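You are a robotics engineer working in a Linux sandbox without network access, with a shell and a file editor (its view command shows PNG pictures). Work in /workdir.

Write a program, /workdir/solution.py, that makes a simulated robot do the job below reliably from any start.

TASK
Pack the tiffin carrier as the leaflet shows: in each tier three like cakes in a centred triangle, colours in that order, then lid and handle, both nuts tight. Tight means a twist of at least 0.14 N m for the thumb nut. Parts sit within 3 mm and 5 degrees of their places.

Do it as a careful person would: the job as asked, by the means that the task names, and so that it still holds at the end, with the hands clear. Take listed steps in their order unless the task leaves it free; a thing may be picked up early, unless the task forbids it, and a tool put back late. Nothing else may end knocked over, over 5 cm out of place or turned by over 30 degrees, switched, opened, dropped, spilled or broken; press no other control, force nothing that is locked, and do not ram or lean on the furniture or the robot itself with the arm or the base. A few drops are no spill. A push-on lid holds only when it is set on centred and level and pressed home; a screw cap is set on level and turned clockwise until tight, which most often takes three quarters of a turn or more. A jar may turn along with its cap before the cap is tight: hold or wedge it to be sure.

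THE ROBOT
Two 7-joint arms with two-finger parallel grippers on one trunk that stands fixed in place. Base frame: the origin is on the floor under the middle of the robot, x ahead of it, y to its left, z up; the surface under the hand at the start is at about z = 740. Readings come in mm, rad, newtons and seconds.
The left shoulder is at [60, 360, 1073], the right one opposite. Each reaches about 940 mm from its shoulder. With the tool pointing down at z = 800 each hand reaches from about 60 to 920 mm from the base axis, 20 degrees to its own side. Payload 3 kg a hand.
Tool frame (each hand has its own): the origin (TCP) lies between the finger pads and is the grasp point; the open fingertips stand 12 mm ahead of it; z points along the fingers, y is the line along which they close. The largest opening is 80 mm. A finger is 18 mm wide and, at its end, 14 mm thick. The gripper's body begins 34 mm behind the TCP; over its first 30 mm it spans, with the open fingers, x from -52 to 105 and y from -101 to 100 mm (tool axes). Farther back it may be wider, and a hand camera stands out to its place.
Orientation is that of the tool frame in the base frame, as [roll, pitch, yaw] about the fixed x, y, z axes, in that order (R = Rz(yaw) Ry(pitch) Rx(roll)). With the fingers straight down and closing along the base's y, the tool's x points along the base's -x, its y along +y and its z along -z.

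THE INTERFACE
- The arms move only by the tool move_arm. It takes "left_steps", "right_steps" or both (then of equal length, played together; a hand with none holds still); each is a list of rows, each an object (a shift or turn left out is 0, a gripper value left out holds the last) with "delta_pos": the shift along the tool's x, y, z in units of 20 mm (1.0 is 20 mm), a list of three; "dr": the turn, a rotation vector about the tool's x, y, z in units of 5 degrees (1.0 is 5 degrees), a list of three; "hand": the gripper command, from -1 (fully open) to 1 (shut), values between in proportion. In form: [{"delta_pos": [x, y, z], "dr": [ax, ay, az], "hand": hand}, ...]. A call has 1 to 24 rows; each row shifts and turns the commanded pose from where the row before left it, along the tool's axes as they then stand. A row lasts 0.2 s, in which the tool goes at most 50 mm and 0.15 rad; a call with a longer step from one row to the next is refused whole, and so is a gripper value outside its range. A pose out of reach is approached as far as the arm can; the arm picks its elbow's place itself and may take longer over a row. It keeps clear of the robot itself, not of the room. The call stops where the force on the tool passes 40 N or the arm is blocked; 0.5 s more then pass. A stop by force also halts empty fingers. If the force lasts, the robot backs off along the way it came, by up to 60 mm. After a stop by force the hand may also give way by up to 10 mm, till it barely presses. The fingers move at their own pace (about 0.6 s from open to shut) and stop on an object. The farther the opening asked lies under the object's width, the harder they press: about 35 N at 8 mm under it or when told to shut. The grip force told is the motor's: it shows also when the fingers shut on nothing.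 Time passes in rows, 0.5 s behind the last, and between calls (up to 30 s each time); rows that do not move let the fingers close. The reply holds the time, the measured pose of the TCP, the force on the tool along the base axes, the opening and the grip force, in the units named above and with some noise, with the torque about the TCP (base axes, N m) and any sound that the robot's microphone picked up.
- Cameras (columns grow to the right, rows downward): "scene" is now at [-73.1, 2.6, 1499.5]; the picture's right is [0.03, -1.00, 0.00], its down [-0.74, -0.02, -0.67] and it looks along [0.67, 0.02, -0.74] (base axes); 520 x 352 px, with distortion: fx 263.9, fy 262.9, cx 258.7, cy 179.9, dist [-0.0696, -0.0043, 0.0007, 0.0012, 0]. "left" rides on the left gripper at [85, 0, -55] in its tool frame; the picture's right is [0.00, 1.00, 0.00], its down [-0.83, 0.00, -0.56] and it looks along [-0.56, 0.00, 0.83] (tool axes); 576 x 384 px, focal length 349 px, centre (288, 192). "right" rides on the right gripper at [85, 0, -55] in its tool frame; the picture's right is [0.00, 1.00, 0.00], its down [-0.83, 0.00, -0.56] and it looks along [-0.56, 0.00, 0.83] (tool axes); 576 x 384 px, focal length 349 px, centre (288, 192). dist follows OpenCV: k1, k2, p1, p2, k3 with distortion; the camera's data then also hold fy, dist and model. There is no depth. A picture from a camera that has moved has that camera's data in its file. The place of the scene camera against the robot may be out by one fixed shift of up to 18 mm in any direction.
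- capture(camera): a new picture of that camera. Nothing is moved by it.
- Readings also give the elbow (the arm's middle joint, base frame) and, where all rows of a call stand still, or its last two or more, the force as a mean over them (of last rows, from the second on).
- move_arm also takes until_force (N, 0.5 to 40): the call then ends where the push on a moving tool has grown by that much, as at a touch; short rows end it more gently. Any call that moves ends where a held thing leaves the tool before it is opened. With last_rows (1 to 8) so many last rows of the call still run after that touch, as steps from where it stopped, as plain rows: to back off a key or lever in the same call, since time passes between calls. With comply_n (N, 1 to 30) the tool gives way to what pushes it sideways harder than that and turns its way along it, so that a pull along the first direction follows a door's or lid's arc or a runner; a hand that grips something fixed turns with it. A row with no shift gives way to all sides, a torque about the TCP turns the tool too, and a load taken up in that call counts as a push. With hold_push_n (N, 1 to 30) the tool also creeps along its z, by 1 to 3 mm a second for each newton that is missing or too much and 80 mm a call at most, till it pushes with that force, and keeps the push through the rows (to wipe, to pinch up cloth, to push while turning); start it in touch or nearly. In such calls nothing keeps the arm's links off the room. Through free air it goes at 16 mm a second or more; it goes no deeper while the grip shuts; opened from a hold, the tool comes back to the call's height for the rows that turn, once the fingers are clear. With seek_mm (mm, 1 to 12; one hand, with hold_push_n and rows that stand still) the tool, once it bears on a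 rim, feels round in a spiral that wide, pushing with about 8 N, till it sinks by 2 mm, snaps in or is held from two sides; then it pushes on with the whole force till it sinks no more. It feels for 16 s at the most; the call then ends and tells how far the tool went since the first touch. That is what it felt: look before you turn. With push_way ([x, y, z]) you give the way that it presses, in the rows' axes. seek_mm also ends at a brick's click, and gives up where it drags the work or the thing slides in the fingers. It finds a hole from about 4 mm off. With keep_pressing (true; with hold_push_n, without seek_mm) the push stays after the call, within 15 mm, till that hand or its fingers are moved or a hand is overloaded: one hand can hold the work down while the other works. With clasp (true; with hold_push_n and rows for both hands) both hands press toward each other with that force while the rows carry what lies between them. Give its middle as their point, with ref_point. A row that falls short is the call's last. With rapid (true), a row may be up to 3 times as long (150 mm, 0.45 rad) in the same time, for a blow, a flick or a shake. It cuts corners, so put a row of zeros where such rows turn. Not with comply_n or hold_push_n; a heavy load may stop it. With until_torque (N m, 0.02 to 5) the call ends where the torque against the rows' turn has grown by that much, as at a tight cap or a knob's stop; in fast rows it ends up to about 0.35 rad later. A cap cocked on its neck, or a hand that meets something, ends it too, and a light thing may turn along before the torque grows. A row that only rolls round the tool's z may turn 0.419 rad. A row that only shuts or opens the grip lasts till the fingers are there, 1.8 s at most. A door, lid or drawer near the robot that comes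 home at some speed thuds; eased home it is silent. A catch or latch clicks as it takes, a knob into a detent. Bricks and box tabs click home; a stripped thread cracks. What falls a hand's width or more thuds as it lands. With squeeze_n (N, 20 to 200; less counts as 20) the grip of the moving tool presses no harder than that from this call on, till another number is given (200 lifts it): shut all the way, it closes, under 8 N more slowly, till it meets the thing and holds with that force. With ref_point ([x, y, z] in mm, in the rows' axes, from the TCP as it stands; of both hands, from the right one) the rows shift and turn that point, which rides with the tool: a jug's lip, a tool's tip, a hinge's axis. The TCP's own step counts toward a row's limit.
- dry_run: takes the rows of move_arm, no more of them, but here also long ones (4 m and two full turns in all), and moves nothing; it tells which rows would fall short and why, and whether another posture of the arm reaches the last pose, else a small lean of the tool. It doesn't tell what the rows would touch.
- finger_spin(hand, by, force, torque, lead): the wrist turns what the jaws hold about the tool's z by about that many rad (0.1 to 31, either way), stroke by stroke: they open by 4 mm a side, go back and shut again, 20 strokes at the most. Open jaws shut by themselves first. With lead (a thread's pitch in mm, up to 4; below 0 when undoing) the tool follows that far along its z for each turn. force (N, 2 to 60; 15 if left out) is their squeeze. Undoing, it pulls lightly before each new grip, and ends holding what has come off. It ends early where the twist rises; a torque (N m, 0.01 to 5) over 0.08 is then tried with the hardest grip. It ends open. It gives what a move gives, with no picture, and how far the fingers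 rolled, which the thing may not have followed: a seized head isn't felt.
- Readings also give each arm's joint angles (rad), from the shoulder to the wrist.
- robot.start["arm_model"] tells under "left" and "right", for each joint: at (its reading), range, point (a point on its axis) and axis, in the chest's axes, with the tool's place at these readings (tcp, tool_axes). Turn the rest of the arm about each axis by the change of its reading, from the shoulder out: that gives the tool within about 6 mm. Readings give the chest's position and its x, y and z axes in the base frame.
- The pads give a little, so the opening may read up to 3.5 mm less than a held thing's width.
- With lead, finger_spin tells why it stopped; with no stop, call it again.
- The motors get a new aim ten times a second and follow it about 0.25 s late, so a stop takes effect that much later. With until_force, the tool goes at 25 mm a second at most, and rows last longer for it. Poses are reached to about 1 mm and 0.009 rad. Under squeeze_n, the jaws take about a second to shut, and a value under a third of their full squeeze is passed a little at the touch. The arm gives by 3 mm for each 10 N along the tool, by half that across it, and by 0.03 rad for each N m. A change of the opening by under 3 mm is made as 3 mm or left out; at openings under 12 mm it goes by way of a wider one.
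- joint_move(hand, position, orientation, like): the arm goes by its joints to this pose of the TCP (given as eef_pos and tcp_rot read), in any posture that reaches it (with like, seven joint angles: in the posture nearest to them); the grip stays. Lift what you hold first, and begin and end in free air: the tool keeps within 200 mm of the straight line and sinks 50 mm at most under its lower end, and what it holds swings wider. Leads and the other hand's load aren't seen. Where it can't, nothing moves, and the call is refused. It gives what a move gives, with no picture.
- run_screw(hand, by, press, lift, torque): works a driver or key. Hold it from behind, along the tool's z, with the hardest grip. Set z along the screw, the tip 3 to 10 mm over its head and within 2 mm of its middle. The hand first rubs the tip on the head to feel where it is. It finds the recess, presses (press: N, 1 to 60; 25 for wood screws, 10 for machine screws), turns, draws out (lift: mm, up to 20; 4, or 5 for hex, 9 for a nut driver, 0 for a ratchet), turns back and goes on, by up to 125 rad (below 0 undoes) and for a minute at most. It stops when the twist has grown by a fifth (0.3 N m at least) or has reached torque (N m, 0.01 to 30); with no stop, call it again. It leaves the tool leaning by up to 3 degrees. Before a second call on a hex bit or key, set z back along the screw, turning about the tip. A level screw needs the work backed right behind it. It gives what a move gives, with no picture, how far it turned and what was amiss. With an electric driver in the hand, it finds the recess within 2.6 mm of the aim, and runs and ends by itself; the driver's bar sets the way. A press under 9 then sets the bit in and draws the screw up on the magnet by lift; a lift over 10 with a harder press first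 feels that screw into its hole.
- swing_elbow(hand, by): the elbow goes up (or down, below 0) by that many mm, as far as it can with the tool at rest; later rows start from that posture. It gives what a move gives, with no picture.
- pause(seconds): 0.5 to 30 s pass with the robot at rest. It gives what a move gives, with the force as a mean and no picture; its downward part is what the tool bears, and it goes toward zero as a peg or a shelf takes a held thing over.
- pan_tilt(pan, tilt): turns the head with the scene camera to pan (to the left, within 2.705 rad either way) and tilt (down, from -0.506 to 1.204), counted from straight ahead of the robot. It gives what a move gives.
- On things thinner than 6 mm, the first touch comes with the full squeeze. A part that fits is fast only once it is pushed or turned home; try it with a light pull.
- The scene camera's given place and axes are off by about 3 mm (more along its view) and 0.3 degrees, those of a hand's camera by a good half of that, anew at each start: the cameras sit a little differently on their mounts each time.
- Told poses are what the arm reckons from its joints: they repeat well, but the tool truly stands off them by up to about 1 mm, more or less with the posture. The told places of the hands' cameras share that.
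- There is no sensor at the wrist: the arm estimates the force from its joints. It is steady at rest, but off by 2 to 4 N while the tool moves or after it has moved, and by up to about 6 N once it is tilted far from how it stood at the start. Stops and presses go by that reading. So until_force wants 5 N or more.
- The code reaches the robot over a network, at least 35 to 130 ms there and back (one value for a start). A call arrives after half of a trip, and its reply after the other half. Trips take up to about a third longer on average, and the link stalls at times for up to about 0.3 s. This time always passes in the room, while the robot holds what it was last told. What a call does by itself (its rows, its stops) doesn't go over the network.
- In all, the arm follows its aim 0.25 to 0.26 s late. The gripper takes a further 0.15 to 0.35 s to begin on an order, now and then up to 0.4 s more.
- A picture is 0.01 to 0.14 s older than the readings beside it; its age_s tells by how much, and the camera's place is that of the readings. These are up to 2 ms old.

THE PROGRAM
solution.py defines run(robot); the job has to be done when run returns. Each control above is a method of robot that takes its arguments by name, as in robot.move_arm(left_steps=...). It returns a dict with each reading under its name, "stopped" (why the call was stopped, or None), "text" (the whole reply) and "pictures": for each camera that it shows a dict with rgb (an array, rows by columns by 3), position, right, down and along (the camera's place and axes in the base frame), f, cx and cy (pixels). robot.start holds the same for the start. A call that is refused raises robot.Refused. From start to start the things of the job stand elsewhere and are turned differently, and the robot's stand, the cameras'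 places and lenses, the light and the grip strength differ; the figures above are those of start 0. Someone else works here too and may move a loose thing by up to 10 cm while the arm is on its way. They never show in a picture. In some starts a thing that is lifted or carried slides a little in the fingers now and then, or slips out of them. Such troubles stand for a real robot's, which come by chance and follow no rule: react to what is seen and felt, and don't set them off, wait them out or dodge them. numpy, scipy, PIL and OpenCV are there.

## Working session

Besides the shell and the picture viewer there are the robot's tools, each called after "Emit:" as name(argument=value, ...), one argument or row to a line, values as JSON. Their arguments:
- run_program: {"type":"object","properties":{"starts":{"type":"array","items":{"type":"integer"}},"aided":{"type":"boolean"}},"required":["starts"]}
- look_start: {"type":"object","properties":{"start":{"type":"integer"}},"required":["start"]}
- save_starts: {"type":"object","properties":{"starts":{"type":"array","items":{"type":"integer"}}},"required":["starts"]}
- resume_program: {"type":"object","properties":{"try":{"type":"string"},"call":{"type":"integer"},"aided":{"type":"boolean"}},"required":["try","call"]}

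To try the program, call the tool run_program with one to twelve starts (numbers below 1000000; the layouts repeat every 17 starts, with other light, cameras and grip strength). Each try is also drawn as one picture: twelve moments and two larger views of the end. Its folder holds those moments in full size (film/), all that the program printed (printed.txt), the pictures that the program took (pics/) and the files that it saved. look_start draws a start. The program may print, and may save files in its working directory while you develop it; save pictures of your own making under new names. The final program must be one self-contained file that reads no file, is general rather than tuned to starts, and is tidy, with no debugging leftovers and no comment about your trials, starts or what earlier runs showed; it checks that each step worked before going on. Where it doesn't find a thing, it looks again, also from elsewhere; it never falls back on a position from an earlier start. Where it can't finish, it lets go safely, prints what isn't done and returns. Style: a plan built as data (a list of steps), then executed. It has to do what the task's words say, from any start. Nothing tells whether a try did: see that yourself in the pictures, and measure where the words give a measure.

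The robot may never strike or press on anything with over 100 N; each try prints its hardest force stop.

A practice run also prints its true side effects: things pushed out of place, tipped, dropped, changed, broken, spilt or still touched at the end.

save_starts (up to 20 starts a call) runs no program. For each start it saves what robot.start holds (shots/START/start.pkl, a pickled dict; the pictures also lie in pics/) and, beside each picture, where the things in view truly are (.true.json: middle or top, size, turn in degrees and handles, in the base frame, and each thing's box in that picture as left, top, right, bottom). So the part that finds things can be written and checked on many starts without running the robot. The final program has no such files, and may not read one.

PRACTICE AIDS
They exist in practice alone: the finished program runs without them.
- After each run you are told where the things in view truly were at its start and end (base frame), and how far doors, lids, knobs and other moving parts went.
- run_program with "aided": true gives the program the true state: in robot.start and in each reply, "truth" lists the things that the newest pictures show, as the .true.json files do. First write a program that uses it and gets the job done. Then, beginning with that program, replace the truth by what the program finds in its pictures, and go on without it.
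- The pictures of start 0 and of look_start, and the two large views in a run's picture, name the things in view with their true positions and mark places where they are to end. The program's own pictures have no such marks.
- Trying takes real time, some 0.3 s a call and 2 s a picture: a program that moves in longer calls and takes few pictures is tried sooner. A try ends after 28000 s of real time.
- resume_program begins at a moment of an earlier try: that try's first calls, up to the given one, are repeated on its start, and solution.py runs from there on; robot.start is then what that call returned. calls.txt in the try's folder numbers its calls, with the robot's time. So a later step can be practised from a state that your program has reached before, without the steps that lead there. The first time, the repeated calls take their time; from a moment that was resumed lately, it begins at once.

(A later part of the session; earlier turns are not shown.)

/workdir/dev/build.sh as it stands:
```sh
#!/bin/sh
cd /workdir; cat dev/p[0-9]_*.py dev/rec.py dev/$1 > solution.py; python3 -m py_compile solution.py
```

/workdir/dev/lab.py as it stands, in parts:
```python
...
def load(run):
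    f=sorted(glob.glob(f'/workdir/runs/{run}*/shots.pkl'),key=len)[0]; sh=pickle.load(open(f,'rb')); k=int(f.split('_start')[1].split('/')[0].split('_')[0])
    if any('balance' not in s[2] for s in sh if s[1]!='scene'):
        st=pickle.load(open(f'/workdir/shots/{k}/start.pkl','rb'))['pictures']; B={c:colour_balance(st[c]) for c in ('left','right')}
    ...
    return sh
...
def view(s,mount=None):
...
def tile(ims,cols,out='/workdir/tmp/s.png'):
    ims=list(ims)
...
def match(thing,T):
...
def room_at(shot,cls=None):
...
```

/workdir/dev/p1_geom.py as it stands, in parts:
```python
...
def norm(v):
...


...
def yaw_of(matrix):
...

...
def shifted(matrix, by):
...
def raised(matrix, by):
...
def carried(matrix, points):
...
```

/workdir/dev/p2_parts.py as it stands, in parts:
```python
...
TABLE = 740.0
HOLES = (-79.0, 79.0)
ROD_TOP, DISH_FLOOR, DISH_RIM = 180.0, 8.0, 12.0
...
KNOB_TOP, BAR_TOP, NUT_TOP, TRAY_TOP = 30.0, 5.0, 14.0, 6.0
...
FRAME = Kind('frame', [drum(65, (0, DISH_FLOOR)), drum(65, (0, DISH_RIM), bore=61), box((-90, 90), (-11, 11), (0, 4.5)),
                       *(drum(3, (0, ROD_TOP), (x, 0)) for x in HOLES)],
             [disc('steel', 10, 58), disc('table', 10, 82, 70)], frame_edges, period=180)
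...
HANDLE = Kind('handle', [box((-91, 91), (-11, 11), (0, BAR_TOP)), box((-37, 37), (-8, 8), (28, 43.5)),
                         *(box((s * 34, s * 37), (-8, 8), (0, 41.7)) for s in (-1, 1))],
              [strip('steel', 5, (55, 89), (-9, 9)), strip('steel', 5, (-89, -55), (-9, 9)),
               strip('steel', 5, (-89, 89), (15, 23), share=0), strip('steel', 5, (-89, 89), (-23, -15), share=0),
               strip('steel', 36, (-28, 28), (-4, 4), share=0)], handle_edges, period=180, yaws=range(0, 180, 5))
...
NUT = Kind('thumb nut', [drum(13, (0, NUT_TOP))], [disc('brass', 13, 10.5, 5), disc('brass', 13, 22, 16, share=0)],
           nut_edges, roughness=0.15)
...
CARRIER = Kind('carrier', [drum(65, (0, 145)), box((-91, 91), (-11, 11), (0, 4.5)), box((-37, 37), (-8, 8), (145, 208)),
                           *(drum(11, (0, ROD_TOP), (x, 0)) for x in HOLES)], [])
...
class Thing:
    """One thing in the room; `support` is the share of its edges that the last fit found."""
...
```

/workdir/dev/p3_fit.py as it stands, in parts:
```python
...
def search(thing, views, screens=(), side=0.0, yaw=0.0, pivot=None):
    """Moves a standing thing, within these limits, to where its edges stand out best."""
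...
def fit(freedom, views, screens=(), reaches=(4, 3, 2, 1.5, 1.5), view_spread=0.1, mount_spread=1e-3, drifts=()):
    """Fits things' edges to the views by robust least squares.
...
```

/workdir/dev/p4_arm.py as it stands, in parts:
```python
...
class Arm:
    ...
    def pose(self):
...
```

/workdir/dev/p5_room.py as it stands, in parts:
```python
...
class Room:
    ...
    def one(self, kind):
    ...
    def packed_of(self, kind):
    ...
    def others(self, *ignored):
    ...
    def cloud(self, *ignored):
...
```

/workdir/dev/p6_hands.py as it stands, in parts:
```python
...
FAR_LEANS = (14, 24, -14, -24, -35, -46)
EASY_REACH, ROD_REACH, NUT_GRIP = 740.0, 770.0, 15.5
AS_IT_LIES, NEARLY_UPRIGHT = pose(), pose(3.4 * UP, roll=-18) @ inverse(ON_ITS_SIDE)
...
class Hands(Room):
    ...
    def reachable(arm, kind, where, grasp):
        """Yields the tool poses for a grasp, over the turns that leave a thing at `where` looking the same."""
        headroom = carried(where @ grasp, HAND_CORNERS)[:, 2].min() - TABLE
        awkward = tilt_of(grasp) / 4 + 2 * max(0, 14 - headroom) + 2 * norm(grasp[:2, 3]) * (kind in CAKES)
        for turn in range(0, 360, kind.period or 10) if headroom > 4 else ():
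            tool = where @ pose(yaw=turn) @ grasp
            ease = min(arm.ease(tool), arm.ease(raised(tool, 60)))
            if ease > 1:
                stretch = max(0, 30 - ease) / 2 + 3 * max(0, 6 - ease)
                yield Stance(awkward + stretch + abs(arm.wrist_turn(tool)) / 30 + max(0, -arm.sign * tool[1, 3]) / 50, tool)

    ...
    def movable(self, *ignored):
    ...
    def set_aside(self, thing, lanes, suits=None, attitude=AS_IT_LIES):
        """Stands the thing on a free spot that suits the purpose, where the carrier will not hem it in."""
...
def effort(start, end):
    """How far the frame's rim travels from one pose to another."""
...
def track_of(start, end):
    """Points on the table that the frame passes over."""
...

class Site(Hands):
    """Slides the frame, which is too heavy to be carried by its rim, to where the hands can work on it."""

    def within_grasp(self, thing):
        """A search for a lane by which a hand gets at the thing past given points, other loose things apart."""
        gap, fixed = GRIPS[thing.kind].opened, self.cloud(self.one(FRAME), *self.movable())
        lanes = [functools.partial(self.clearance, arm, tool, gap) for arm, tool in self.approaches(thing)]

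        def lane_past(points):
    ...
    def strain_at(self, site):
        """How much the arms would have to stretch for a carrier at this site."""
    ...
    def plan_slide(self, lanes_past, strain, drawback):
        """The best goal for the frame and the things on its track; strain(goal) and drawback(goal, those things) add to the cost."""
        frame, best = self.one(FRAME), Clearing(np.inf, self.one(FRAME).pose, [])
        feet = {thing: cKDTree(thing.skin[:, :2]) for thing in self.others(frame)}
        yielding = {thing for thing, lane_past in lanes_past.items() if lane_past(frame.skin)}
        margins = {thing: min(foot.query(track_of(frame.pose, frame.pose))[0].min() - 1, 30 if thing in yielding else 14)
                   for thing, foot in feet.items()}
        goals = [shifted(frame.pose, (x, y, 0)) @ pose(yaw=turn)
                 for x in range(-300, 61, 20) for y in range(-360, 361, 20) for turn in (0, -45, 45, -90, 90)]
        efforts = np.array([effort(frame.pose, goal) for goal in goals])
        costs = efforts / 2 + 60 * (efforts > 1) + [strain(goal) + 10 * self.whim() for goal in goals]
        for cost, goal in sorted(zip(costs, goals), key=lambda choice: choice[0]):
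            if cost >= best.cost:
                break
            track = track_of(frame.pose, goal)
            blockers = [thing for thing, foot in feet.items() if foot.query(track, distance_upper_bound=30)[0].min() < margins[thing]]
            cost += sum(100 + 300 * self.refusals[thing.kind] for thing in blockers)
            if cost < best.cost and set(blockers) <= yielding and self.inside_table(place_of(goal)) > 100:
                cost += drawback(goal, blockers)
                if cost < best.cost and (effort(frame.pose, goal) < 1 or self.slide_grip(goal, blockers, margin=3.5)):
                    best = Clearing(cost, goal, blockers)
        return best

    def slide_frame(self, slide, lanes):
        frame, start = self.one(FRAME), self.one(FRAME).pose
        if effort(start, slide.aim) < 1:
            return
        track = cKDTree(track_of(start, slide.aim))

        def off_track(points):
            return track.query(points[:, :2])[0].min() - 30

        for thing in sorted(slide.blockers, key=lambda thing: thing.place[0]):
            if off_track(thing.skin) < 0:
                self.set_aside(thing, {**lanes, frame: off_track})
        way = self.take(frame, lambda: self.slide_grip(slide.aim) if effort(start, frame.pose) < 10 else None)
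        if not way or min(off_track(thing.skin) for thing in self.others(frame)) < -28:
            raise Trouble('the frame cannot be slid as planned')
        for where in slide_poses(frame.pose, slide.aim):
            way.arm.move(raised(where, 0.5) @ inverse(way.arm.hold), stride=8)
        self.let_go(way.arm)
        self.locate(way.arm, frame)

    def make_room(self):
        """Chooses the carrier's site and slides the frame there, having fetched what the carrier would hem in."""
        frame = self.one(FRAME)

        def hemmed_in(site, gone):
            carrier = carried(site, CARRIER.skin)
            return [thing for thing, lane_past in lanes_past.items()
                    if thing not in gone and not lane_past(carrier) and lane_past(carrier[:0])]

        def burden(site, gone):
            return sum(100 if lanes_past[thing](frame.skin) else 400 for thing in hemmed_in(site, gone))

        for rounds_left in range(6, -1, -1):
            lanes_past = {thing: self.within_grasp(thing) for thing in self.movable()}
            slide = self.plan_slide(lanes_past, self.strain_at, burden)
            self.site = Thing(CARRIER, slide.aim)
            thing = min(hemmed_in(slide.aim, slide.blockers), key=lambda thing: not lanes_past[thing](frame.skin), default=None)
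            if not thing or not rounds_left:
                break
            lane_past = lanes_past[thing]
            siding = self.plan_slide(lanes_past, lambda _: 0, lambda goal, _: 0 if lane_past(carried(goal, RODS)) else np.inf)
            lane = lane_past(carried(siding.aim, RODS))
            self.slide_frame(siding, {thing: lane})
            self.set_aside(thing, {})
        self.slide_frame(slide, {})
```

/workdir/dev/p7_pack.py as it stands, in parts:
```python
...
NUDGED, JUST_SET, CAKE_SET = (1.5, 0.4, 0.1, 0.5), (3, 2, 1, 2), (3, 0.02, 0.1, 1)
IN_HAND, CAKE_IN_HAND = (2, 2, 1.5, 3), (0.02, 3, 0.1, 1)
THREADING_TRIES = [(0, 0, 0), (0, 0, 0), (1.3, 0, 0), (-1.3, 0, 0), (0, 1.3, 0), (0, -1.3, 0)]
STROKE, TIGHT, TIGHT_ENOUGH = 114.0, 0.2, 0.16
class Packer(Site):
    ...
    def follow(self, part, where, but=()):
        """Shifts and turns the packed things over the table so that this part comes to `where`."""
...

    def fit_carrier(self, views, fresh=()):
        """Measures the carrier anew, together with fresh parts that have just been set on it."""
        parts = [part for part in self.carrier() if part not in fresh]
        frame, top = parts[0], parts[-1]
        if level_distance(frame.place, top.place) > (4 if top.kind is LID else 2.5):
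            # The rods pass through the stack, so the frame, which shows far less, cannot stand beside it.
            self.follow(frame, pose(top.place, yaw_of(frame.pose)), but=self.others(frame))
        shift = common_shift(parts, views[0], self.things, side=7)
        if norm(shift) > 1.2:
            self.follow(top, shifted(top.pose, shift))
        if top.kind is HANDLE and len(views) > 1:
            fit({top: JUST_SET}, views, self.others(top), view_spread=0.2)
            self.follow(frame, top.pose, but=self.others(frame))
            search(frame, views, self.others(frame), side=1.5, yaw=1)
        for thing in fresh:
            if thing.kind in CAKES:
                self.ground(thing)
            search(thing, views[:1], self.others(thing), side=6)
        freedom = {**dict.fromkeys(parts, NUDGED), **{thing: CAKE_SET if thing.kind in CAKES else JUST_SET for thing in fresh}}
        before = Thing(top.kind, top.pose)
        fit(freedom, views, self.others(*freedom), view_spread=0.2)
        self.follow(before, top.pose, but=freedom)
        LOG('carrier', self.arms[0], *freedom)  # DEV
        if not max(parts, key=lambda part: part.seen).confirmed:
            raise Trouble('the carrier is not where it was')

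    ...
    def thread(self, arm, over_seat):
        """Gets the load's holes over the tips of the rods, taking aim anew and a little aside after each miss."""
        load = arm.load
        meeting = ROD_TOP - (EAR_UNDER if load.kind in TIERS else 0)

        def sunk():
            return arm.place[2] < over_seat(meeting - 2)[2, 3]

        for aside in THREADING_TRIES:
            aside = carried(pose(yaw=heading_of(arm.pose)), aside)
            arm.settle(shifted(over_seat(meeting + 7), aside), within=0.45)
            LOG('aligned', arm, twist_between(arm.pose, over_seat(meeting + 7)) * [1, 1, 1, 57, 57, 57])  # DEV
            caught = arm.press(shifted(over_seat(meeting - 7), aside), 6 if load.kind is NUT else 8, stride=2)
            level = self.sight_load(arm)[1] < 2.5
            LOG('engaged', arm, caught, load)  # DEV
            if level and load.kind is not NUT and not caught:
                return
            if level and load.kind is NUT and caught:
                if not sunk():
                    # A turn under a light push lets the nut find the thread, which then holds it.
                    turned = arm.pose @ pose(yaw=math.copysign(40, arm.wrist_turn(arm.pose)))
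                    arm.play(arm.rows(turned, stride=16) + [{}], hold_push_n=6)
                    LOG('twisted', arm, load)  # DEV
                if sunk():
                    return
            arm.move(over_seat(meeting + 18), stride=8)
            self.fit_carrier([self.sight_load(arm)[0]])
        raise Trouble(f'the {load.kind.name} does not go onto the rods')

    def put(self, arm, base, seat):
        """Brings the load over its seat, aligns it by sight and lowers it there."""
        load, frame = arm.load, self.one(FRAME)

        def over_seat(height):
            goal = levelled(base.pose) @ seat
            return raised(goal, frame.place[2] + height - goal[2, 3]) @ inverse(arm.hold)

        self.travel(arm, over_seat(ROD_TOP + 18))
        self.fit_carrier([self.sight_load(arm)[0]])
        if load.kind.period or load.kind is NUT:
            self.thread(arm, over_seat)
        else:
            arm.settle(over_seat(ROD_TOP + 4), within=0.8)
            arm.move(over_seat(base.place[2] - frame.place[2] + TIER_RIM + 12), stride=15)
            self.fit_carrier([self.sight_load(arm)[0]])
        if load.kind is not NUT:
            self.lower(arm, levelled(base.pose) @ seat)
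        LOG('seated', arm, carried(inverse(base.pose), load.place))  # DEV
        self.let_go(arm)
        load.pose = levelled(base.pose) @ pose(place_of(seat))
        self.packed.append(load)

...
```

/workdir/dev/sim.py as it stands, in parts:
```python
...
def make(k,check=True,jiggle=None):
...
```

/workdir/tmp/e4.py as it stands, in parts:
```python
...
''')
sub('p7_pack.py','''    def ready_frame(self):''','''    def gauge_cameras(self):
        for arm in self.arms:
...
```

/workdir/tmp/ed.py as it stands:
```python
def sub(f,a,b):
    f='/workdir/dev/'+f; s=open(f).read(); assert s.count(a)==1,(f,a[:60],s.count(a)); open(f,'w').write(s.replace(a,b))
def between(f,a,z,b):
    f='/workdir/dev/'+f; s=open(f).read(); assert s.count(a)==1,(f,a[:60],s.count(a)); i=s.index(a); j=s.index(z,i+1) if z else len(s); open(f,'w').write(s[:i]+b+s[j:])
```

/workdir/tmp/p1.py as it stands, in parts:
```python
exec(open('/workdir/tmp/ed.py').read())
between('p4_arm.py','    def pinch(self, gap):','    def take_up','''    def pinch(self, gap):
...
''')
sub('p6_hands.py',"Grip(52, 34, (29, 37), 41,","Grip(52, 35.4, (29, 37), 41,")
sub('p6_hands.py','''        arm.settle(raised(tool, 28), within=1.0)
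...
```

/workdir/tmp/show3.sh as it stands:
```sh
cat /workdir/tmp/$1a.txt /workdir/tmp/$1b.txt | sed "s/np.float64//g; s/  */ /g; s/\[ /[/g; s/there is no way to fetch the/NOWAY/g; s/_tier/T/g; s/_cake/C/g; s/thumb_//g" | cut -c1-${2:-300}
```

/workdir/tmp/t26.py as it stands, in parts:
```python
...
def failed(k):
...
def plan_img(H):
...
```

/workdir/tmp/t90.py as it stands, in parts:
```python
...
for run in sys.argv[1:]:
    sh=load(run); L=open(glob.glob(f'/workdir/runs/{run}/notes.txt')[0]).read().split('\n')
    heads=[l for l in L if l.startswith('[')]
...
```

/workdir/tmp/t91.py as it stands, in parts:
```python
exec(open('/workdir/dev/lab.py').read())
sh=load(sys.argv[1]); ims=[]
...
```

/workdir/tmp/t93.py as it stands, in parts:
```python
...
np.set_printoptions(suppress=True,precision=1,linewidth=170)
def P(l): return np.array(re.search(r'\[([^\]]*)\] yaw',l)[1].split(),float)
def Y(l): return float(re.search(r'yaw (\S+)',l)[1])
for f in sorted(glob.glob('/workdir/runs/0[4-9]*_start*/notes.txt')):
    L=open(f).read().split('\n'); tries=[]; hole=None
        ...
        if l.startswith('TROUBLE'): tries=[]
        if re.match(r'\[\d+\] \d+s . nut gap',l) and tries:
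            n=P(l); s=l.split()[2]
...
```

```bash
cd /workdir; sed -i 's/runs\/0\[4-9\]\*/runs\/0[5-9]*/' tmp/t93.py; python3 tmp/t93.py
```

```text
052_start21 l r aim [1.0] rod0 [0.8 1.4] hole0 [1.4 2.4] last aim [0.6 0.8]
052_start21 l l aim [0.1] rod0 [-0.1  0.1] hole0 [-0.1  1.6] last aim [-0.1  0.1]
052_start26 l l aim [1.1] rod0 [ 0.7 -0.2] hole0 [0.4 0.2] last aim [ 1.  -0.4]
052_start26 r l aim [1.6] rod0 [ 0.  -1.2] hole0 [0.  0.6] last aim [ 0.6 -1.5]
052_start46 l l aim [0.3] rod0 [-0.5  0.3] hole0 [0.4 0.8] last aim [-0.1  0.3]
052_start46 r r aim [0.4] rod0 [-0.   0.2] hole0 [ 1.6 -1.4] last aim [-0.1 -0.4]
055_start23 r l aim [0.9] rod0 [-0.6  0.9] hole0 [-0.6 -0.2] last aim [-0.1  0.9]
055_start23 l r aim [1.0] rod0 [-0.6 -1.5] hole0 [ 0.9 -1. ] last aim [-0.8 -0.6]
055_start25 l l aim [0.1] rod0 [ 0.1 -0.4] hole0 [1.1 0. ] last aim [-0.  0.]
055_start25 r r aim [3.0, 0.2] rod0 [1.6 2.4] hole0 [3.5 2.6] last aim [ 0.1 -0.1]
055_start34 l l aim [1.6, 2.2, 3.2, 1.4, 0.1] rod0 [-1.4 -0.8] hole0 [ 1. -0.] last aim [ 0.1 -0. ]
055_start34 r r aim [0.3] rod0 [ 0.  -0.3] hole0 [1.2 0.4] last aim [-0.2 -0.1]
055_start39 l l aim [0.1] rod0 [0.1 0.3] hole0 [-0.6  0.1] last aim [ 0.1 -0. ]
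055_start39 l l aim [1.0] rod0 [-1.1  0.3] hole0 [-0.  -0.4] last aim [-0.8 -0.6]
055_start58 r l aim [0.8] rod0 [0.1 0.8] hole0 [-0.4 -0.7] last aim [0.1 0.8]
055_start58 l l aim [0.6] rod0 [ 0.8 -0.3] hole0 [0.  1.4] last aim [ 0.5 -0.3]
059_start27 r l aim [0.9] rod0 [ 1.1 -0.4] hole0 [ 0.7 -0.4] last aim [ 0.8 -0.5]
059_start27 l r aim [1.1] rod0 [0.1 1.3] hole0 [1.1 1.5] last aim [-0.3  1. ]
059_start30 l l aim [0.1] rod0 [ 0.  -0.2] hole0 [-0.2 -0.4] last aim [-0.1  0. ]
059_start30 r l aim [0.1] rod0 [-0.8 -0.3] hole0 [-0.8  0.7] last aim [ 0.1 -0. ]
059_start31 l l aim [3.3] rod0 [1.2 2.8] hole0 [2.  2.2] last aim [1.6 2.9]
059_start31 r r aim [0.7] rod0 [ 0.3 -0.1] hole0 [ 2.1 -0.7] last aim [ 0.4 -0.5]
059_start32 r l aim [0.4] rod0 [ 0.  -0.2] hole0 [ 0.4 -0.8] last aim [ 0.2 -0.3]
059_start32 l r aim [1.1] rod0 [-0.9 -1.4] hole0 [ 0.5 -2.3] last aim [-0.6 -0.9]
059_start33 l r aim [1.1] rod0 [ 0.7 -1.1] hole0 [ 0.5 -1.7] last aim [ 0.  -1.1]
059_start33 l l aim [2.4, 1.7, 1.7, 1.9, 0.5, 2.6] rod0 [-1.5 -1.3] hole0 [-2.6 -2.2] last aim [-2.5  0.6]
059_start55 r l aim [1.0] rod0 [-2.1  0.5] hole0 [-0.7 -1. ] last aim [-1.   0.1]
059_start55 l l aim [0.3] rod0 [ 0.  -0.3] hole0 [0.8 1.7] last aim [-0.2  0.2]
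```

```bash
cd /workdir; cat > tmp/e.py <<'EOF'
exec(open('/workdir/tmp/ed.py').read())
sub('p7_pack.py','''    def fit_carrier(self, views, fresh=()):''','''    def centre_frame(self, part):
        """Takes the frame, of which little shows, to stand right under a part that its rods hold."""
        frame = self.one(FRAME)
        self.follow(frame, pose(part.place, yaw_of((part if part.kind.period else frame).pose)), but=self.others(frame))

    def fit_carrier(self, views, fresh=()):''')
sub('p7_pack.py','''            # The rods pass through the stack, so the frame, which shows far less, cannot stand beside it.
            self.follow(frame, pose(top.place, yaw_of(frame.pose)), but=self.others(frame))
''','''            self.centre_frame(top)
''')
sub('p7_pack.py','''        if top.kind is HANDLE and len(views) > 1:
            fit({top: JUST_SET}, views, self.others(top), view_spread=0.2)
            self.follow(frame, top.pose, but=self.others(frame))
''','''        if top.kind is HANDLE and len(views) > 1 and RESET(self):
            fit({top: JUST_SET}, views, self.others(top), view_spread=0.2)
            self.centre_frame(top)
''')
sub('p7_pack.py','''        for aside in THREADING_TRIES:
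            aside =''','''        for misses, aside in enumerate(THREADING_TRIES):
            if misses > 1 and load.kind is NUT:
                # A rod hardly shows against the handle, so the later tries go by the hole round it.
                self.centre_frame(self.one(HANDLE))
            aside =''')
sub('p7_pack.py','THREADING_TRIES = [(0, 0, 0), (0, 0, 0), (1.3, 0, 0),','THREADING_TRIES = [(0, 0, 0)] * 3 + [(1.3, 0, 0),')
EOF
python3 tmp/e.py; cat > tmp/t94.py <<'EOF'
"""rod estimate for the nuts, chained replay from before the handle"""
exec(open('/workdir/dev/lab.py').read())
import re
def P(l): return np.array(re.search(r'\[([^\]]*)\] yaw',l)[1].split(),float)
for run in sys.argv[1:]:
    sh=load(run); L=open(f'/workdir/runs/{run}/notes.txt').read().split('\n')
    heads=[(n,l) for n,l in enumerate(L) if l.startswith('[')]
    idx=lambda l:int(l[1:l.index(']')])
    hs=[k for k,(n,l) in enumerate(heads) if ' fill ' in l and l.endswith('handle')][1]
    i_fresh=idx(heads[hs][1]); first=True; seq=[]
    for k in range(hs+1,len(heads)):
        n,l=heads[k]
        if ' carrier ' in l: seq.append(idx(l))
        if re.match(r'\[\d+\] \d+s . nut gap',l) and seq:
            nut=P(l); j=next(s for s in seq if any(t[3] for t in sh[s][2]['things'])); i=seq[seq.index(j)-1]; out=[]
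            for mode in (True,False):
                RESET=lambda s:mode
                if first:
                    H=room_at(sh[i_fresh]); H.fit_carrier([view(sh[i_fresh-1]),view(sh[i_fresh])],H.packed_of(HANDLE))
                else: H=room_at(sh[i])
                def err(): return min((carried(H.one(FRAME).pose,(x,0,0))[:2]-nut[:2] for x in HOLES),key=norm)
                H.fit_carrier([view(sh[i-1]),view(sh[i])]); e1=err()
                H2=room_at(sh[j]); H.things=H.packed+[H2.held]
                H.fit_carrier([view(sh[j])]); out.append('%s %s %.1f'%(e1,err(),norm(err())))
            print(run,'first ' if first else 'second',sh[j][1][0],l.split()[2],' | '.join(out),flush=True); first=False; seq=[]
EOF
python3 tmp/t94.py 052_start21 052_start26 052_start46 055_start23 055_start25 055_start34 055_start39 > tmp/a.txt 2>&1 & python3 tmp/t94.py 055_start58 059_start27 059_start30 059_start31 059_start32 059_start33 059_start55 > tmp/b.txt 2>&1; wait; cat tmp/a.txt tmp/b.txt
```

```text
052_start21 first  l r [2.31 2.14] [0.6  1.22] 1.4 | [1.49 1.24] [0.71 1.23] 1.4
052_start21 second l l [-0.32 -0.18] [-0.51 -0.74] 0.9 | [-0.28 -0.1 ] [-0.5 -0.7] 0.9
052_start26 first  l l [-0.4   0.63] [ 0.74 -0.1 ] 0.7 | [0.75 0.22] [ 0.67 -0.26] 0.7
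052_start26 second r l [-0.43 -1.01] [-0.04 -1.29] 1.3 | [-0.6  -1.05] [-0.16 -1.38] 1.4
052_start46 first  l l [-0.93 -0.02] [-0.33  0.22] 0.4 | [-0.17 -0.01] [-0.11  0.36] 0.4
052_start46 second r r [-0.27  0.57] [-0.06  0.18] 0.2 | [-0.33  0.44] [-0.07  0.14] 0.2
055_start23 first  r l [ 0.15 -0.27] [-0.65  0.8 ] 1.0 | [ 0.64 -0.14] [-0.11  0.91] 0.9
055_start23 second l r [-0.9  -0.73] [-0.66 -1.48] 1.6 | [-0.36 -0.21] [-0.59 -1.29] 1.4
055_start25 first  l l [ 0.28 -0.45] [ 0.16 -0.37] 0.4 | [-0.35 -0.26] [-0.11 -0.37] 0.4
055_start25 second r r [1.77 2.2 ] [1.63 2.33] 2.8 | [1.62 2.17] [1.61 2.35] 2.8
055_start34 first  l l [-1.   -0.65] [-1.43 -0.72] 1.6 | [ 1.46 -0.95] [ 1.35 -0.69] 1.5
055_start34 second r r [-0.6  -0.71] [-0.04 -0.27] 0.3 | [ 0.63 -0.43] [ 0.35 -0.25] 0.4
055_start39 first  l l [-0.26  0.47] [0.11 0.29] 0.3 | [-0.21  0.48] [0.11 0.29] 0.3
055_start39 second l l [-0.87  1.02] [-1.05  0.2 ] 1.1 | [ 0.3 -1.6] [-0.08 -1.79] 1.8
055_start58 first  r l [-0.62  0.42] [0.05 0.73] 0.7 | [-0.81 -0.36] [-0.01 -0.45] 0.5
055_start58 second l l [0.18 1.06] [ 0.8  -0.27] 0.8 | [0.2  0.97] [ 0.78 -0.25] 0.8
059_start27 first  r l [ 0.88 -0.6 ] [ 1.02 -0.42] 1.1 | [ 0.95 -0.72] [ 1.02 -0.33] 1.1
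059_start27 second l r [-0.24  1.05] [0.05 1.29] 1.3 | [-0.5   1.02] [0.01 1.3 ] 1.3
059_start30 first  l l [-0.3   0.67] [-0.02 -0.3 ] 0.3 | [0.17 0.64] [ 0.01 -0.28] 0.3
059_start30 second r l [-1.06  0.34] [-0.79 -0.32] 0.8 | [-0.82  0.55] [-0.78 -0.33] 0.8
059_start31 first  l l [1.49 2.99] [1.22 2.85] 3.1 | [0.54 2.94] [1.31 2.98] 3.3
059_start31 second r r [0.46 0.22] [ 0.35 -0.06] 0.4 | [0.54 0.28] [ 0.44 -0.02] 0.4
059_start32 first  r l [ 0.38 -0.45] [-0.08 -0.15] 0.2 | [ 0.37 -0.44] [-0.09 -0.14] 0.2
059_start32 second l r [-1.45 -0.46] [-0.82 -1.41] 1.6 | [-2.39 -1.14] [-0.88 -1.41] 1.7
059_start33 first  r r [ 1.91 -1.37] [ 1.79 -1.94] 2.6 | [-0.4 -0.4] [-0.9  -0.64] 1.1
059_start33 second l l [-1.81 -1.46] [-1.46 -1.27] 1.9 | [-4.22 -1.86] [-4.11 -1.76] 4.5
059_start55 first  r l [-1.34  0.07] [-0.79 -1.1 ] 1.4 | [-0.42 -0.57] [-0.82 -1.12] 1.4
059_start55 second l l [-0.45  0.9 ] [-0.01 -0.34] 0.3 | [-0.56  1.16] [-0.06 -0.31] 0.3
```

```bash
cd /workdir; cat > tmp/e.py <<'EOF'
exec(open('/workdir/tmp/ed.py').read())
sub('p7_pack.py','''        if top.kind is HANDLE and len(views) > 1 and RESET(self):
''','''        if self.packed_of(NUT) and len(views) > 1:
            # Tightening a nut may have turned the handle against the frame.
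''')
EOF
python3 tmp/e.py; sh tmp/show3.sh base 700 | grep -v ") ok" ; sh tmp/show3.sh base 700 | grep "<" | cut -c1-600; sh tmp/show3.sh base 20 | wc -l; cat tmp/t82.py; cat tmp/sim3.sh; cat tmp/t26.py | head -40
```

```text
(3, 1) FAIL stand the frame within reach 314s cpu 104s site [839 248] strain 3427 greenT[812 325]>[620 499] SLIDE[779 208]+0 handle[614 94]>[779 400] greenC[873 22]>[720 319] SLIDE[839 248]-90 <NOWAY thumb nut> <NOWAY thumb nut> <NOWAY thumb nut> <NOWAY thumb nut>
(3, 1) FAIL stand the frame within reach 314s cpu 104s site [839 248] strain 3427 greenT[812 325]>[620 499] SLIDE[779 208]+0 handle[614 94]>[779 400] greenC[873 22]>[720 319] SLIDE[839 248]-90 <NOWAY thumb nut> <NOWAY thumb nut> <NOWAY thumb nut> <NOWAY thumb nut>
41
exec(open('/workdir/tmp/t26.py').read().split("if __name__")[0])
sh=load(sys.argv[1]); ims=[]
for i in eval(sys.argv[2]):
    H=room_at(sh[i]); H.table_top=make(int(sys.argv[1].split('start')[1])%17).table_top
    im=plan_img(H); cv2.putText(im,str(i),(5,25),0,.8,(0,0,0),2); ims.append(im)
tile(ims,2)
export OMP_NUM_THREADS=1 OPENBLAS_NUM_THREADS=1; cd /workdir; (python3 tmp/t83.py "list($1)[::2]" > tmp/$2a.txt 2>&1 &  python3 tmp/t83.py "list($1)[1::2]" > tmp/$2b.txt 2>&1; wait)
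exec(open('/workdir/dev/sim.py').read())
def failed(k):
    H=make(k) if k<17 else random_layout(k); H.things=[]
    for n,p,pk in pickle.load(open(f'/workdir/tmp/fail{k}.pkl','rb')):
        H.things.append(Thing(KINDS[n],p)); 
        if pk: H.packed.append(H.things[-1])
    return H
def plan_img(H):
    im=np.full((380,650,3),255,np.uint8); f=lambda p:(int((650-p[1])/2),int((1130-p[0])/2))
    cv2.polylines(im,[np.int32([f(p) for p in H.table_top.reshape(-1,2)])],True,(0,0,0))
    col={'red':(0,0,255),'green':(0,160,0),'yellow':(0,200,220),'pink':(200,120,255),'cream':(120,200,220),'tray':(200,255,200),'thumb':(0,100,160)}
    for t in H.things:
        for p in t.skin: cv2.circle(im,f(p),1,col.get(t.kind.name.split()[0],(90,90,90)),-1)
    return im
if __name__=='__main__':
  ims=[]
  for k,name,xy in eval(sys.argv[1]):
    H=failed(k); t=min(H.loose(KINDS[name]),key=lambda t:norm(t.place[:2]-xy)); g=GRIPS[t.kind]; cloud=H.cloud(t); ims.append(plan_img(H))
    print(k,name,'yaw %.0f'%yaw_of(t.pose),'frame',H.one(FRAME).place,'leaflet',H.one(LEAFLET).place,'spots',[len(list(H.free_spots(t,a))) for a in ([H.nearest_arm(t.place)],H.arms)], 'picks',len(list(H.picks(t,t.pose,g.fine+g.rough))))
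    for arm in H.arms:
        R=[]
        for gi,grasp in enumerate(g.fine+g.rough):
            for turn in range(0,360,t.kind.period or 10):
                tool=t.pose@pose(yaw=turn)@grasp; e=min(arm.ease(tool),arm.ease(raised(tool,60)))
                if e>-15:
                    w=min(H.others(t),key=lambda o:H.clearance(arm,tool,g.opened,o.skin,12))
                    R.append((min(e-5,H.clearance(arm,tool,g.opened,cloud,12)),gi,round(wrap(heading_of(tool))),round(tilt_of(tool)),round(e),round(arm.forearm_clearance(tool,cloud),1) ,w.kind.name))
        print('   ',arm.side,str([(round(r[0],1),*r[1:]) for r in sorted(R)[::-1][:4]]).replace('np.float64',''))
  tile(ims,2)
```

```bash
cd /workdir; grep -n "TROUBLE\|taken\|staging\|moved" runs/059_start71/notes.txt | cut -c1-170 | head -40; cat > tmp/t95.py <<'EOF'
exec(open('/workdir/tmp/t26.py').read().split("if __name__")[0])
sh=load('059_start71'); ims=[]
for i in (8,len(sh)-1):
    H=room_at(sh[i]); H.table_top=make(3).table_top; ims.append(plan_img(H))
ims+= [plan_img(make(3)),plan_img(failed(3))]
tile(ims,2)
EOF
python3 tmp/t95.py; python3 tmp/t26.py "[(3,'thumb nut',(800,100))]" | cut -c1-400; python3 tmp/t95.py
```

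```text
7:[20] 136s r taken gap 2.6 grip 34.1 Fz 1.1 pink tier [ 850.45 -153.79  740.  ] yaw -7.3 in hand [  0.27 -62.64  36.76] tilt 0.1 sup 0.99/1982
11:[22] 177s l taken gap 4.1 grip 33.8 Fz 1.6 frame [762.67  91.09 740.  ] yaw 91.8 in hand [ 0.42 62.62 20.7 ] tilt 0.2 sup 0.94/2323
15:[26] 225s l taken gap 24.9 grip 34.1 Fz -0.8 thumb nut [899.43 167.33 740.  ] yaw -0.0 in hand [-7.94 -0.34 16.43] tilt 0.0 sup 1.00/228
19:TROUBLE 268.2 the fingers met something above the frame
22:[38] 326s r taken gap 4.2 grip 33.9 Fz 2.2 frame [782.05 -28.72 740.  ] yaw 93.2 in hand [ -0.23 -63.45  21.65] tilt 0.1 sup 0.90/1102
24:TROUBLE 353.3 there is no way to fetch the green cake
27:[52] 415s l taken gap 74.0 grip 34.2 Fz 1.1 handle [616.71  95.27 740.  ] yaw 91.2 in hand [-0.32  0.52 26.8 ] tilt 0.1 sup 0.97/940
31:[55] 459s l taken gap 34.4 grip 1.8 Fz 1.0 green cake [873.19  20.79 740.  ] yaw -0.0 in hand [-13.45  -0.05  19.03] tilt 0.0 sup 0.95/277
35:[57] 508s r taken gap 4.1 grip 34.0 Fz 1.4 frame [ 781.84 -106.66  740.  ] yaw 49.3 in hand [ -0.39 -62.6   21.14] tilt 0.1 sup 0.90/1254
44:[68] 575s l staging gap 80.0 grip 0.0 Fz 1.4 green tier [810.69 325.83 740.  ] yaw 4.0  tilt 0.0 sup 0.98/998
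45:TROUBLE 590.8 there is no way to fetch the green tier
53:[87] 724s l staging gap 80.0 grip 0.0 Fz -0.3 green tier [810.5  326.13 740.  ] yaw 4.1  tilt 0.0 sup 0.98/994
54:TROUBLE 743.1 there is no way to fetch the green tier
62:[106] 877s l staging gap 80.0 grip 0.0 Fz 0.1 green tier [810.77 326.56 740.  ] yaw 4.2  tilt 0.0 sup 0.99/997
63:TROUBLE 894.3 there is no way to fetch the green tier
71:[125] 1009s l staging gap 80.0 grip 0.0 Fz 0.7 green tier [810.79 326.56 740.  ] yaw 4.2  tilt 0.0 sup 0.98/997
72:TROUBLE 1026.6 there is no way to fetch the green tier
80:[144] 1137s l staging gap 80.0 grip 0.1 Fz 1.7 green tier [810.77 326.43 740.  ] yaw 4.2  tilt 0.0 sup 0.98/991
81:TROUBLE 1154.3 there is no way to fetch the green tier
89:[163] 1270s l staging gap 80.0 grip 0.0 Fz 2.6 green tier [810.75 326.67 740.  ] yaw 4.2  tilt 0.0 sup 0.98/998
90:TROUBLE 1288.3 there is no way to fetch the green tier
98:[182] 1409s l staging gap 80.0 grip 0.0 Fz 0.9 green tier [810.83 326.53 740.  ] yaw 4.2  tilt 0.0 sup 0.98/993
99:TROUBLE 1425.8 there is no way to fetch the green tier
107:[201] 1532s l staging gap 80.0 grip 0.0 Fz 0.7 green tier [811.3  326.51 740.  ] yaw 4.3  tilt 0.0 sup 0.98/999
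108:TROUBLE 1548.9 there is no way to fetch the green tier
3 thumb nut yaw 0 frame [839.84 248.08 740.68] leaflet [954. 160. 740.] spots [62, 24] picks 0
    left [((-4.6), 6, -150, 46, 9, (11.7), 'frame'), ((-5.1), 5, -150, 35, 0, (3.1), 'frame'), ((-9.4), 6, -160, 46, 19, (-9.4), 'frame'), ((-10.1), 6, -140, 46, -5, (40.0), 'frame')]
    right []
```

View /workdir/tmp/s.png

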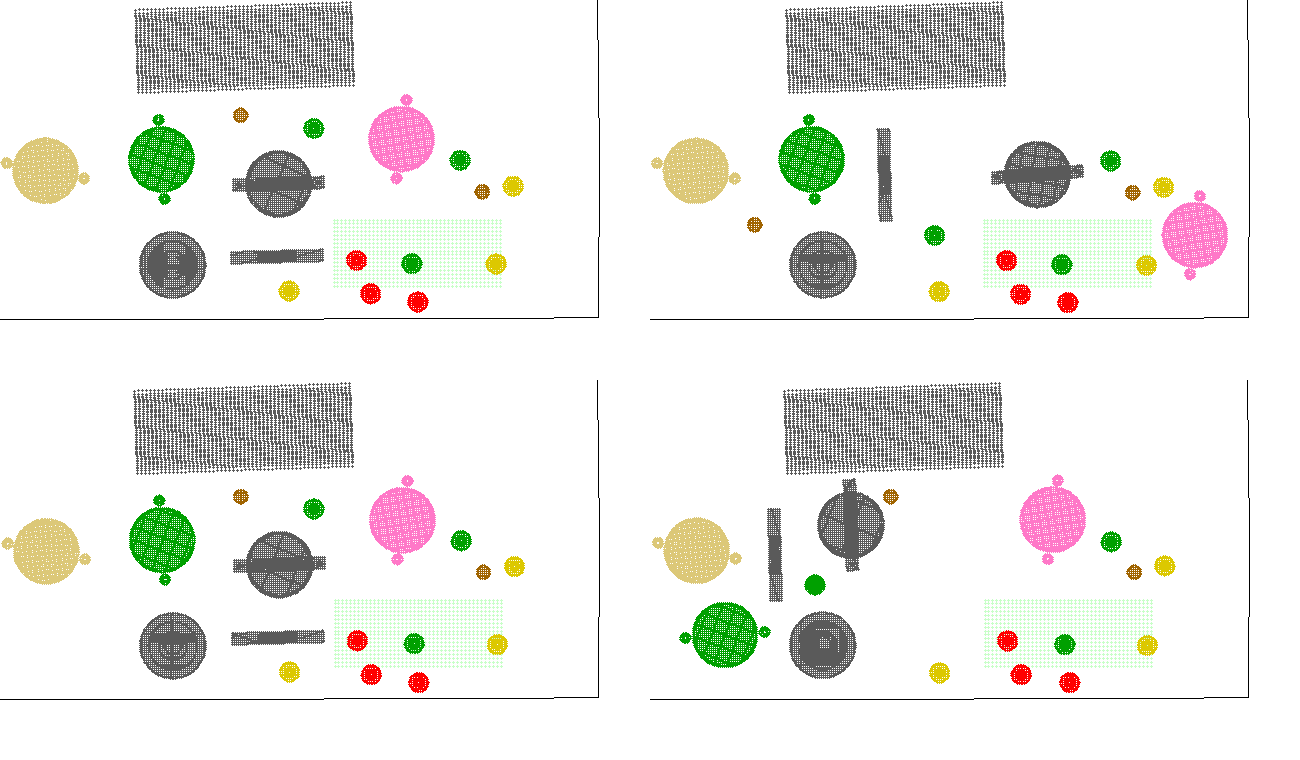

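```bash
cd /workdir; cat > tmp/e.py <<'EOF'
exec(open('/workdir/tmp/ed.py').read())
sub('p6_hands.py','''class Site(Hands):''','''def goals_around(start):
    return [shifted(start, (x, y, 0)) @ pose(yaw=turn)
            for x in range(-300, 61, 20) for y in range(-360, 361, 20) for turn in (0, -45, 45, -90, 90)]


class Site(Hands):''')
sub('p6_hands.py','''        goals = [shifted(frame.pose, (x, y, 0)) @ pose(yaw=turn)
                 for x in range(-300, 61, 20) for y in range(-360, 361, 20) for turn in (0, -45, 45, -90, 90)]
''','''        goals = goals_around(frame.pose)
''')
sub('p6_hands.py','''    def slide_frame(self, slide, lanes):''','''    def plan_detour(self, lanes_past):
        """A slide to where neither the tray nor the leaflet stands between the frame and a good site."""
        frame = self.one(FRAME)
        fixtures = cKDTree(self.cloud(frame, *self.movable())[:, :2])

        def passable(start, end):
            return fixtures.query(track_of(start, end), distance_upper_bound=30)[0].min() > 20

        sites = sorted(goals_around(frame.pose), key=lambda site: self.strain_at(site) + effort(frame.pose, site) / 2)
        site = next((site for site in sites if passable(site, site)), frame.pose)
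        return self.plan_slide(lanes_past, lambda _: 0, lambda goal, _: 0 if passable(goal, site) else np.inf)

    def slide_frame(self, slide, lanes):''')
between('p6_hands.py','        for rounds_left in range(6, -1, -1):',None,'''        for rounds_left in range(9, -1, -1):
            lanes_past = {thing: self.within_grasp(thing) for thing in self.movable()}
            slide = self.plan_slide(lanes_past, self.strain_at, burden)
            if rounds_left and self.strain_at(slide.aim) > 250:
                detour = self.plan_detour(lanes_past)
                if effort(frame.pose, detour.aim) > 1:
                    self.slide_frame(detour, {})
                    continue
            self.site = Thing(CARRIER, slide.aim)
            thing = min(hemmed_in(slide.aim, slide.blockers), key=lambda thing: not lanes_past[thing](frame.skin), default=None)
            if not thing or not rounds_left:
                break
            lane_past = lanes_past[thing]
            siding = self.plan_slide(lanes_past, lambda _: 0, lambda goal, _: 0 if lane_past(carried(goal, FRAME.skin)) else np.inf)
            self.slide_frame(siding, {thing: lane_past(carried(siding.aim, FRAME.skin))})
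            self.set_aside(thing, {})
        self.slide_frame(slide, {})
''')
EOF
python3 tmp/e.py; cat tmp/show3.sh; cat >> tmp/t83.py <<'EOF'
EOF
python3 - <<'EOF'
s=open('/workdir/tmp/t83.py').read()
s=s.replace("    H.bad={","""    if seed>=100:
        shot=load('059_start71')[seed-100]; H.things=room_at(shot).things; H.restlessness=3
    H.bad={""")
s=s.replace("fail{k}.pkl","fail{k}.pkl")
open('/workdir/tmp/t83.py','w').write(s)
EOF
time sh tmp/sim3.sh "[(3,0),(3,1),(3,134),(3,148),(3,300),(3,2)]" a; sh tmp/show3.sh a 900
```

```text
cat /workdir/tmp/$1a.txt /workdir/tmp/$1b.txt | sed "s/np.float64//g; s/  */ /g; s/\[ /[/g; s/there is no way to fetch the/NOWAY/g; s/_tier/T/g; s/_cake/C/g; s/thumb_//g" | cut -c1-${2:-300}
(3, 0) ok 1602s cpu 122s site [660 70] strain 0 greenT[809 325]>[720 400] SLIDE[800 190]+0 greenC[871 22]>[720 279] SLIDE[820 30]+0 nut[896 168]>[819 240] handle[614 94]>[620 579] SLIDE[660 70]+45 redC[540 -92]>[759 380] pinkT[849 -155]>[820 -120]
(3, 134) ok 1623s cpu 94s site [662 71] strain 5 SLIDE[762 71]+45 SLIDE[802 -108]-90 * handle[615 99]>[620 579] greenC[874 21]>[599 440] SLIDE[782 71]+0 yellowC[550 68]>[560 159] SLIDE[662 71]+0 redC[542 -91]>[760 279]
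(3, 300) ok 1501s cpu 72s site [666 73] strain 39 SLIDE[786 73]+45 greenC[658 78]>[579 479] handle[777 180]>[760 199] SLIDE[666 73]+0 * redC[542 -91]>[759 320]
(3, 1) FAIL pink tier onto the rods 841s cpu 90s site [659 68] strain 0 greenT[812 325]>[620 499] SLIDE[779 208]+0 handle[614 94]>[779 400] greenC[873 22]>[720 319] SLIDE[819 48]-45 * nut[896 168]>[800 240] SLIDE[659 68]-90 redC[540 -92]>[580 459] <the right arm stopped short: out of reach -5 at [718.56 89.5 976.18] turn 31> <the right arm stopped short: out of reach -6 at [718.56 89.5 981.18] turn 31> <the right arm stopped short: out of reach -6 at [718.56 89.5 986.18] turn 31> <the right arm stopped short: out of reach -7 at [718.56 89.5 991.18] turn 31>
(3, 148) ok 1538s cpu 85s site [662 74] strain 20 * handle[615 95]>[779 180] greenC[871 18]>[700 79] SLIDE[842 54]+0 greenC[700 79]>[580 459] SLIDE[662 74]-90 redC[541 -88]>[760 300]
(3, 2) ok 1623s cpu 135s site [658 89] strain 66 greenT[811 324]>[620 499] SLIDE[778 209]+0 handle[615 93]>[779 400] greenC[874 23]>[719 320] SLIDE[818 49]-45 * nut[898 169]>[800 259] SLIDE[658 89]+0 redC[537 -91]>[579 460] nut[800 259]>[759 339]
real	5m11.059s
user	9m53.284s
sys	0m0.829s
```

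```bash
cd /workdir; cat > tmp/e.py <<'EOF'
exec(open('/workdir/tmp/ed.py').read())
sub('p6_hands.py','''        for turn in range(0, 360, kind.period or 10) if headroom > 4 else ():
            tool = where @ pose(yaw=turn) @ grasp
            ease = min(arm.ease(tool), arm.ease(raised(tool, 60)))
''','''        height = where[2, 3] - TABLE
        rise = max(60, OVER_RODS - height) if height > TRAY_TOP + 1 else 60
        for turn in range(0, 360, kind.period or 10) if headroom > 4 else ():
            tool = where @ pose(yaw=turn) @ grasp
            ease = min(arm.ease(tool), arm.ease(raised(tool, rise)))
''')
sub('p6_hands.py','EASY_REACH, ROD_REACH, NUT_GRIP = 740.0, 770.0, 15.5','EASY_REACH, ROD_REACH, OVER_RODS, NUT_GRIP = 740.0, 770.0, ROD_TOP + 18, 15.5')
sub('p7_pack.py','over_seat(ROD_TOP + 18)','over_seat(OVER_RODS)')
EOF
python3 tmp/e.py; sh dev/build.sh full.py; cat dev/full.py; (sh tmp/sim3.sh "[(3,1),(3,3),(3,4),(3,5)]+[(k,s) for s in (2,3) for k in range(17) if k!=3]+[(k,1) for k in range(41,60)]" b > /dev/null 2>&1 &) ; grep -n "TROUBLE" -B6 runs/059_start30/notes.txt | cut -c1-200 | head -60; grep -n "TROUBLE" -B3 runs/059_start55/notes.txt | cut -c1-200
```

```text
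_run = run
def run(robot):
    try: _run(robot)
    finally: save()
7-[20] 109s l taken gap 73.9 grip 44.1 Fz 0.4 handle [586.89 142.17 740.  ] yaw 105.3 in hand [-0.57 -0.42 26.8 ] tilt 0.1 sup 0.99/565
8-        4.03
9-[22] 132s l under gap 24.2 grip 0.0 Fz 1.9 frame [751.02 129.95 740.  ] yaw 1.8 in hand [-16.5  -63.29  69.82] tilt 0.1 sup 0.91/1149
10-        frame [751.39 129.7  740.23] yaw 1.6 in hand [-16.69 -63.67  69.53] tilt 0.2 sup 0.92/216
11-[22] 140s l taken gap 4.0 grip 44.2 Fz 1.4 frame [751.29 129.81 740.  ] yaw 1.7 in hand [ -4.33 -62.73  21.94] tilt 0.2 sup 0.91/1149
12-        12.45
13:TROUBLE 157.2 the left arm did not arrive
14:TROUBLE 197.8 the frame cannot be slid as planned
15:TROUBLE 238.1 the frame cannot be slid as planned
10-        handle [569.26  37.14 739.85] yaw 99.5 in hand [-0.3   1.19 77.35] tilt 0.0 sup 1.00/236
11-[23] 174s l taken gap 74.1 grip 23.0 Fz 1.3 handle [569.26  37.   740.  ] yaw 99.5 in hand [-0.19 -0.22 27.7 ] tilt 0.0 sup 0.97/572
12-        5.51
13:TROUBLE 176.7 the left arm stopped short: stopped in row 3 (left hand): the held thing left the tool; the commanded pose is now the measured one
```

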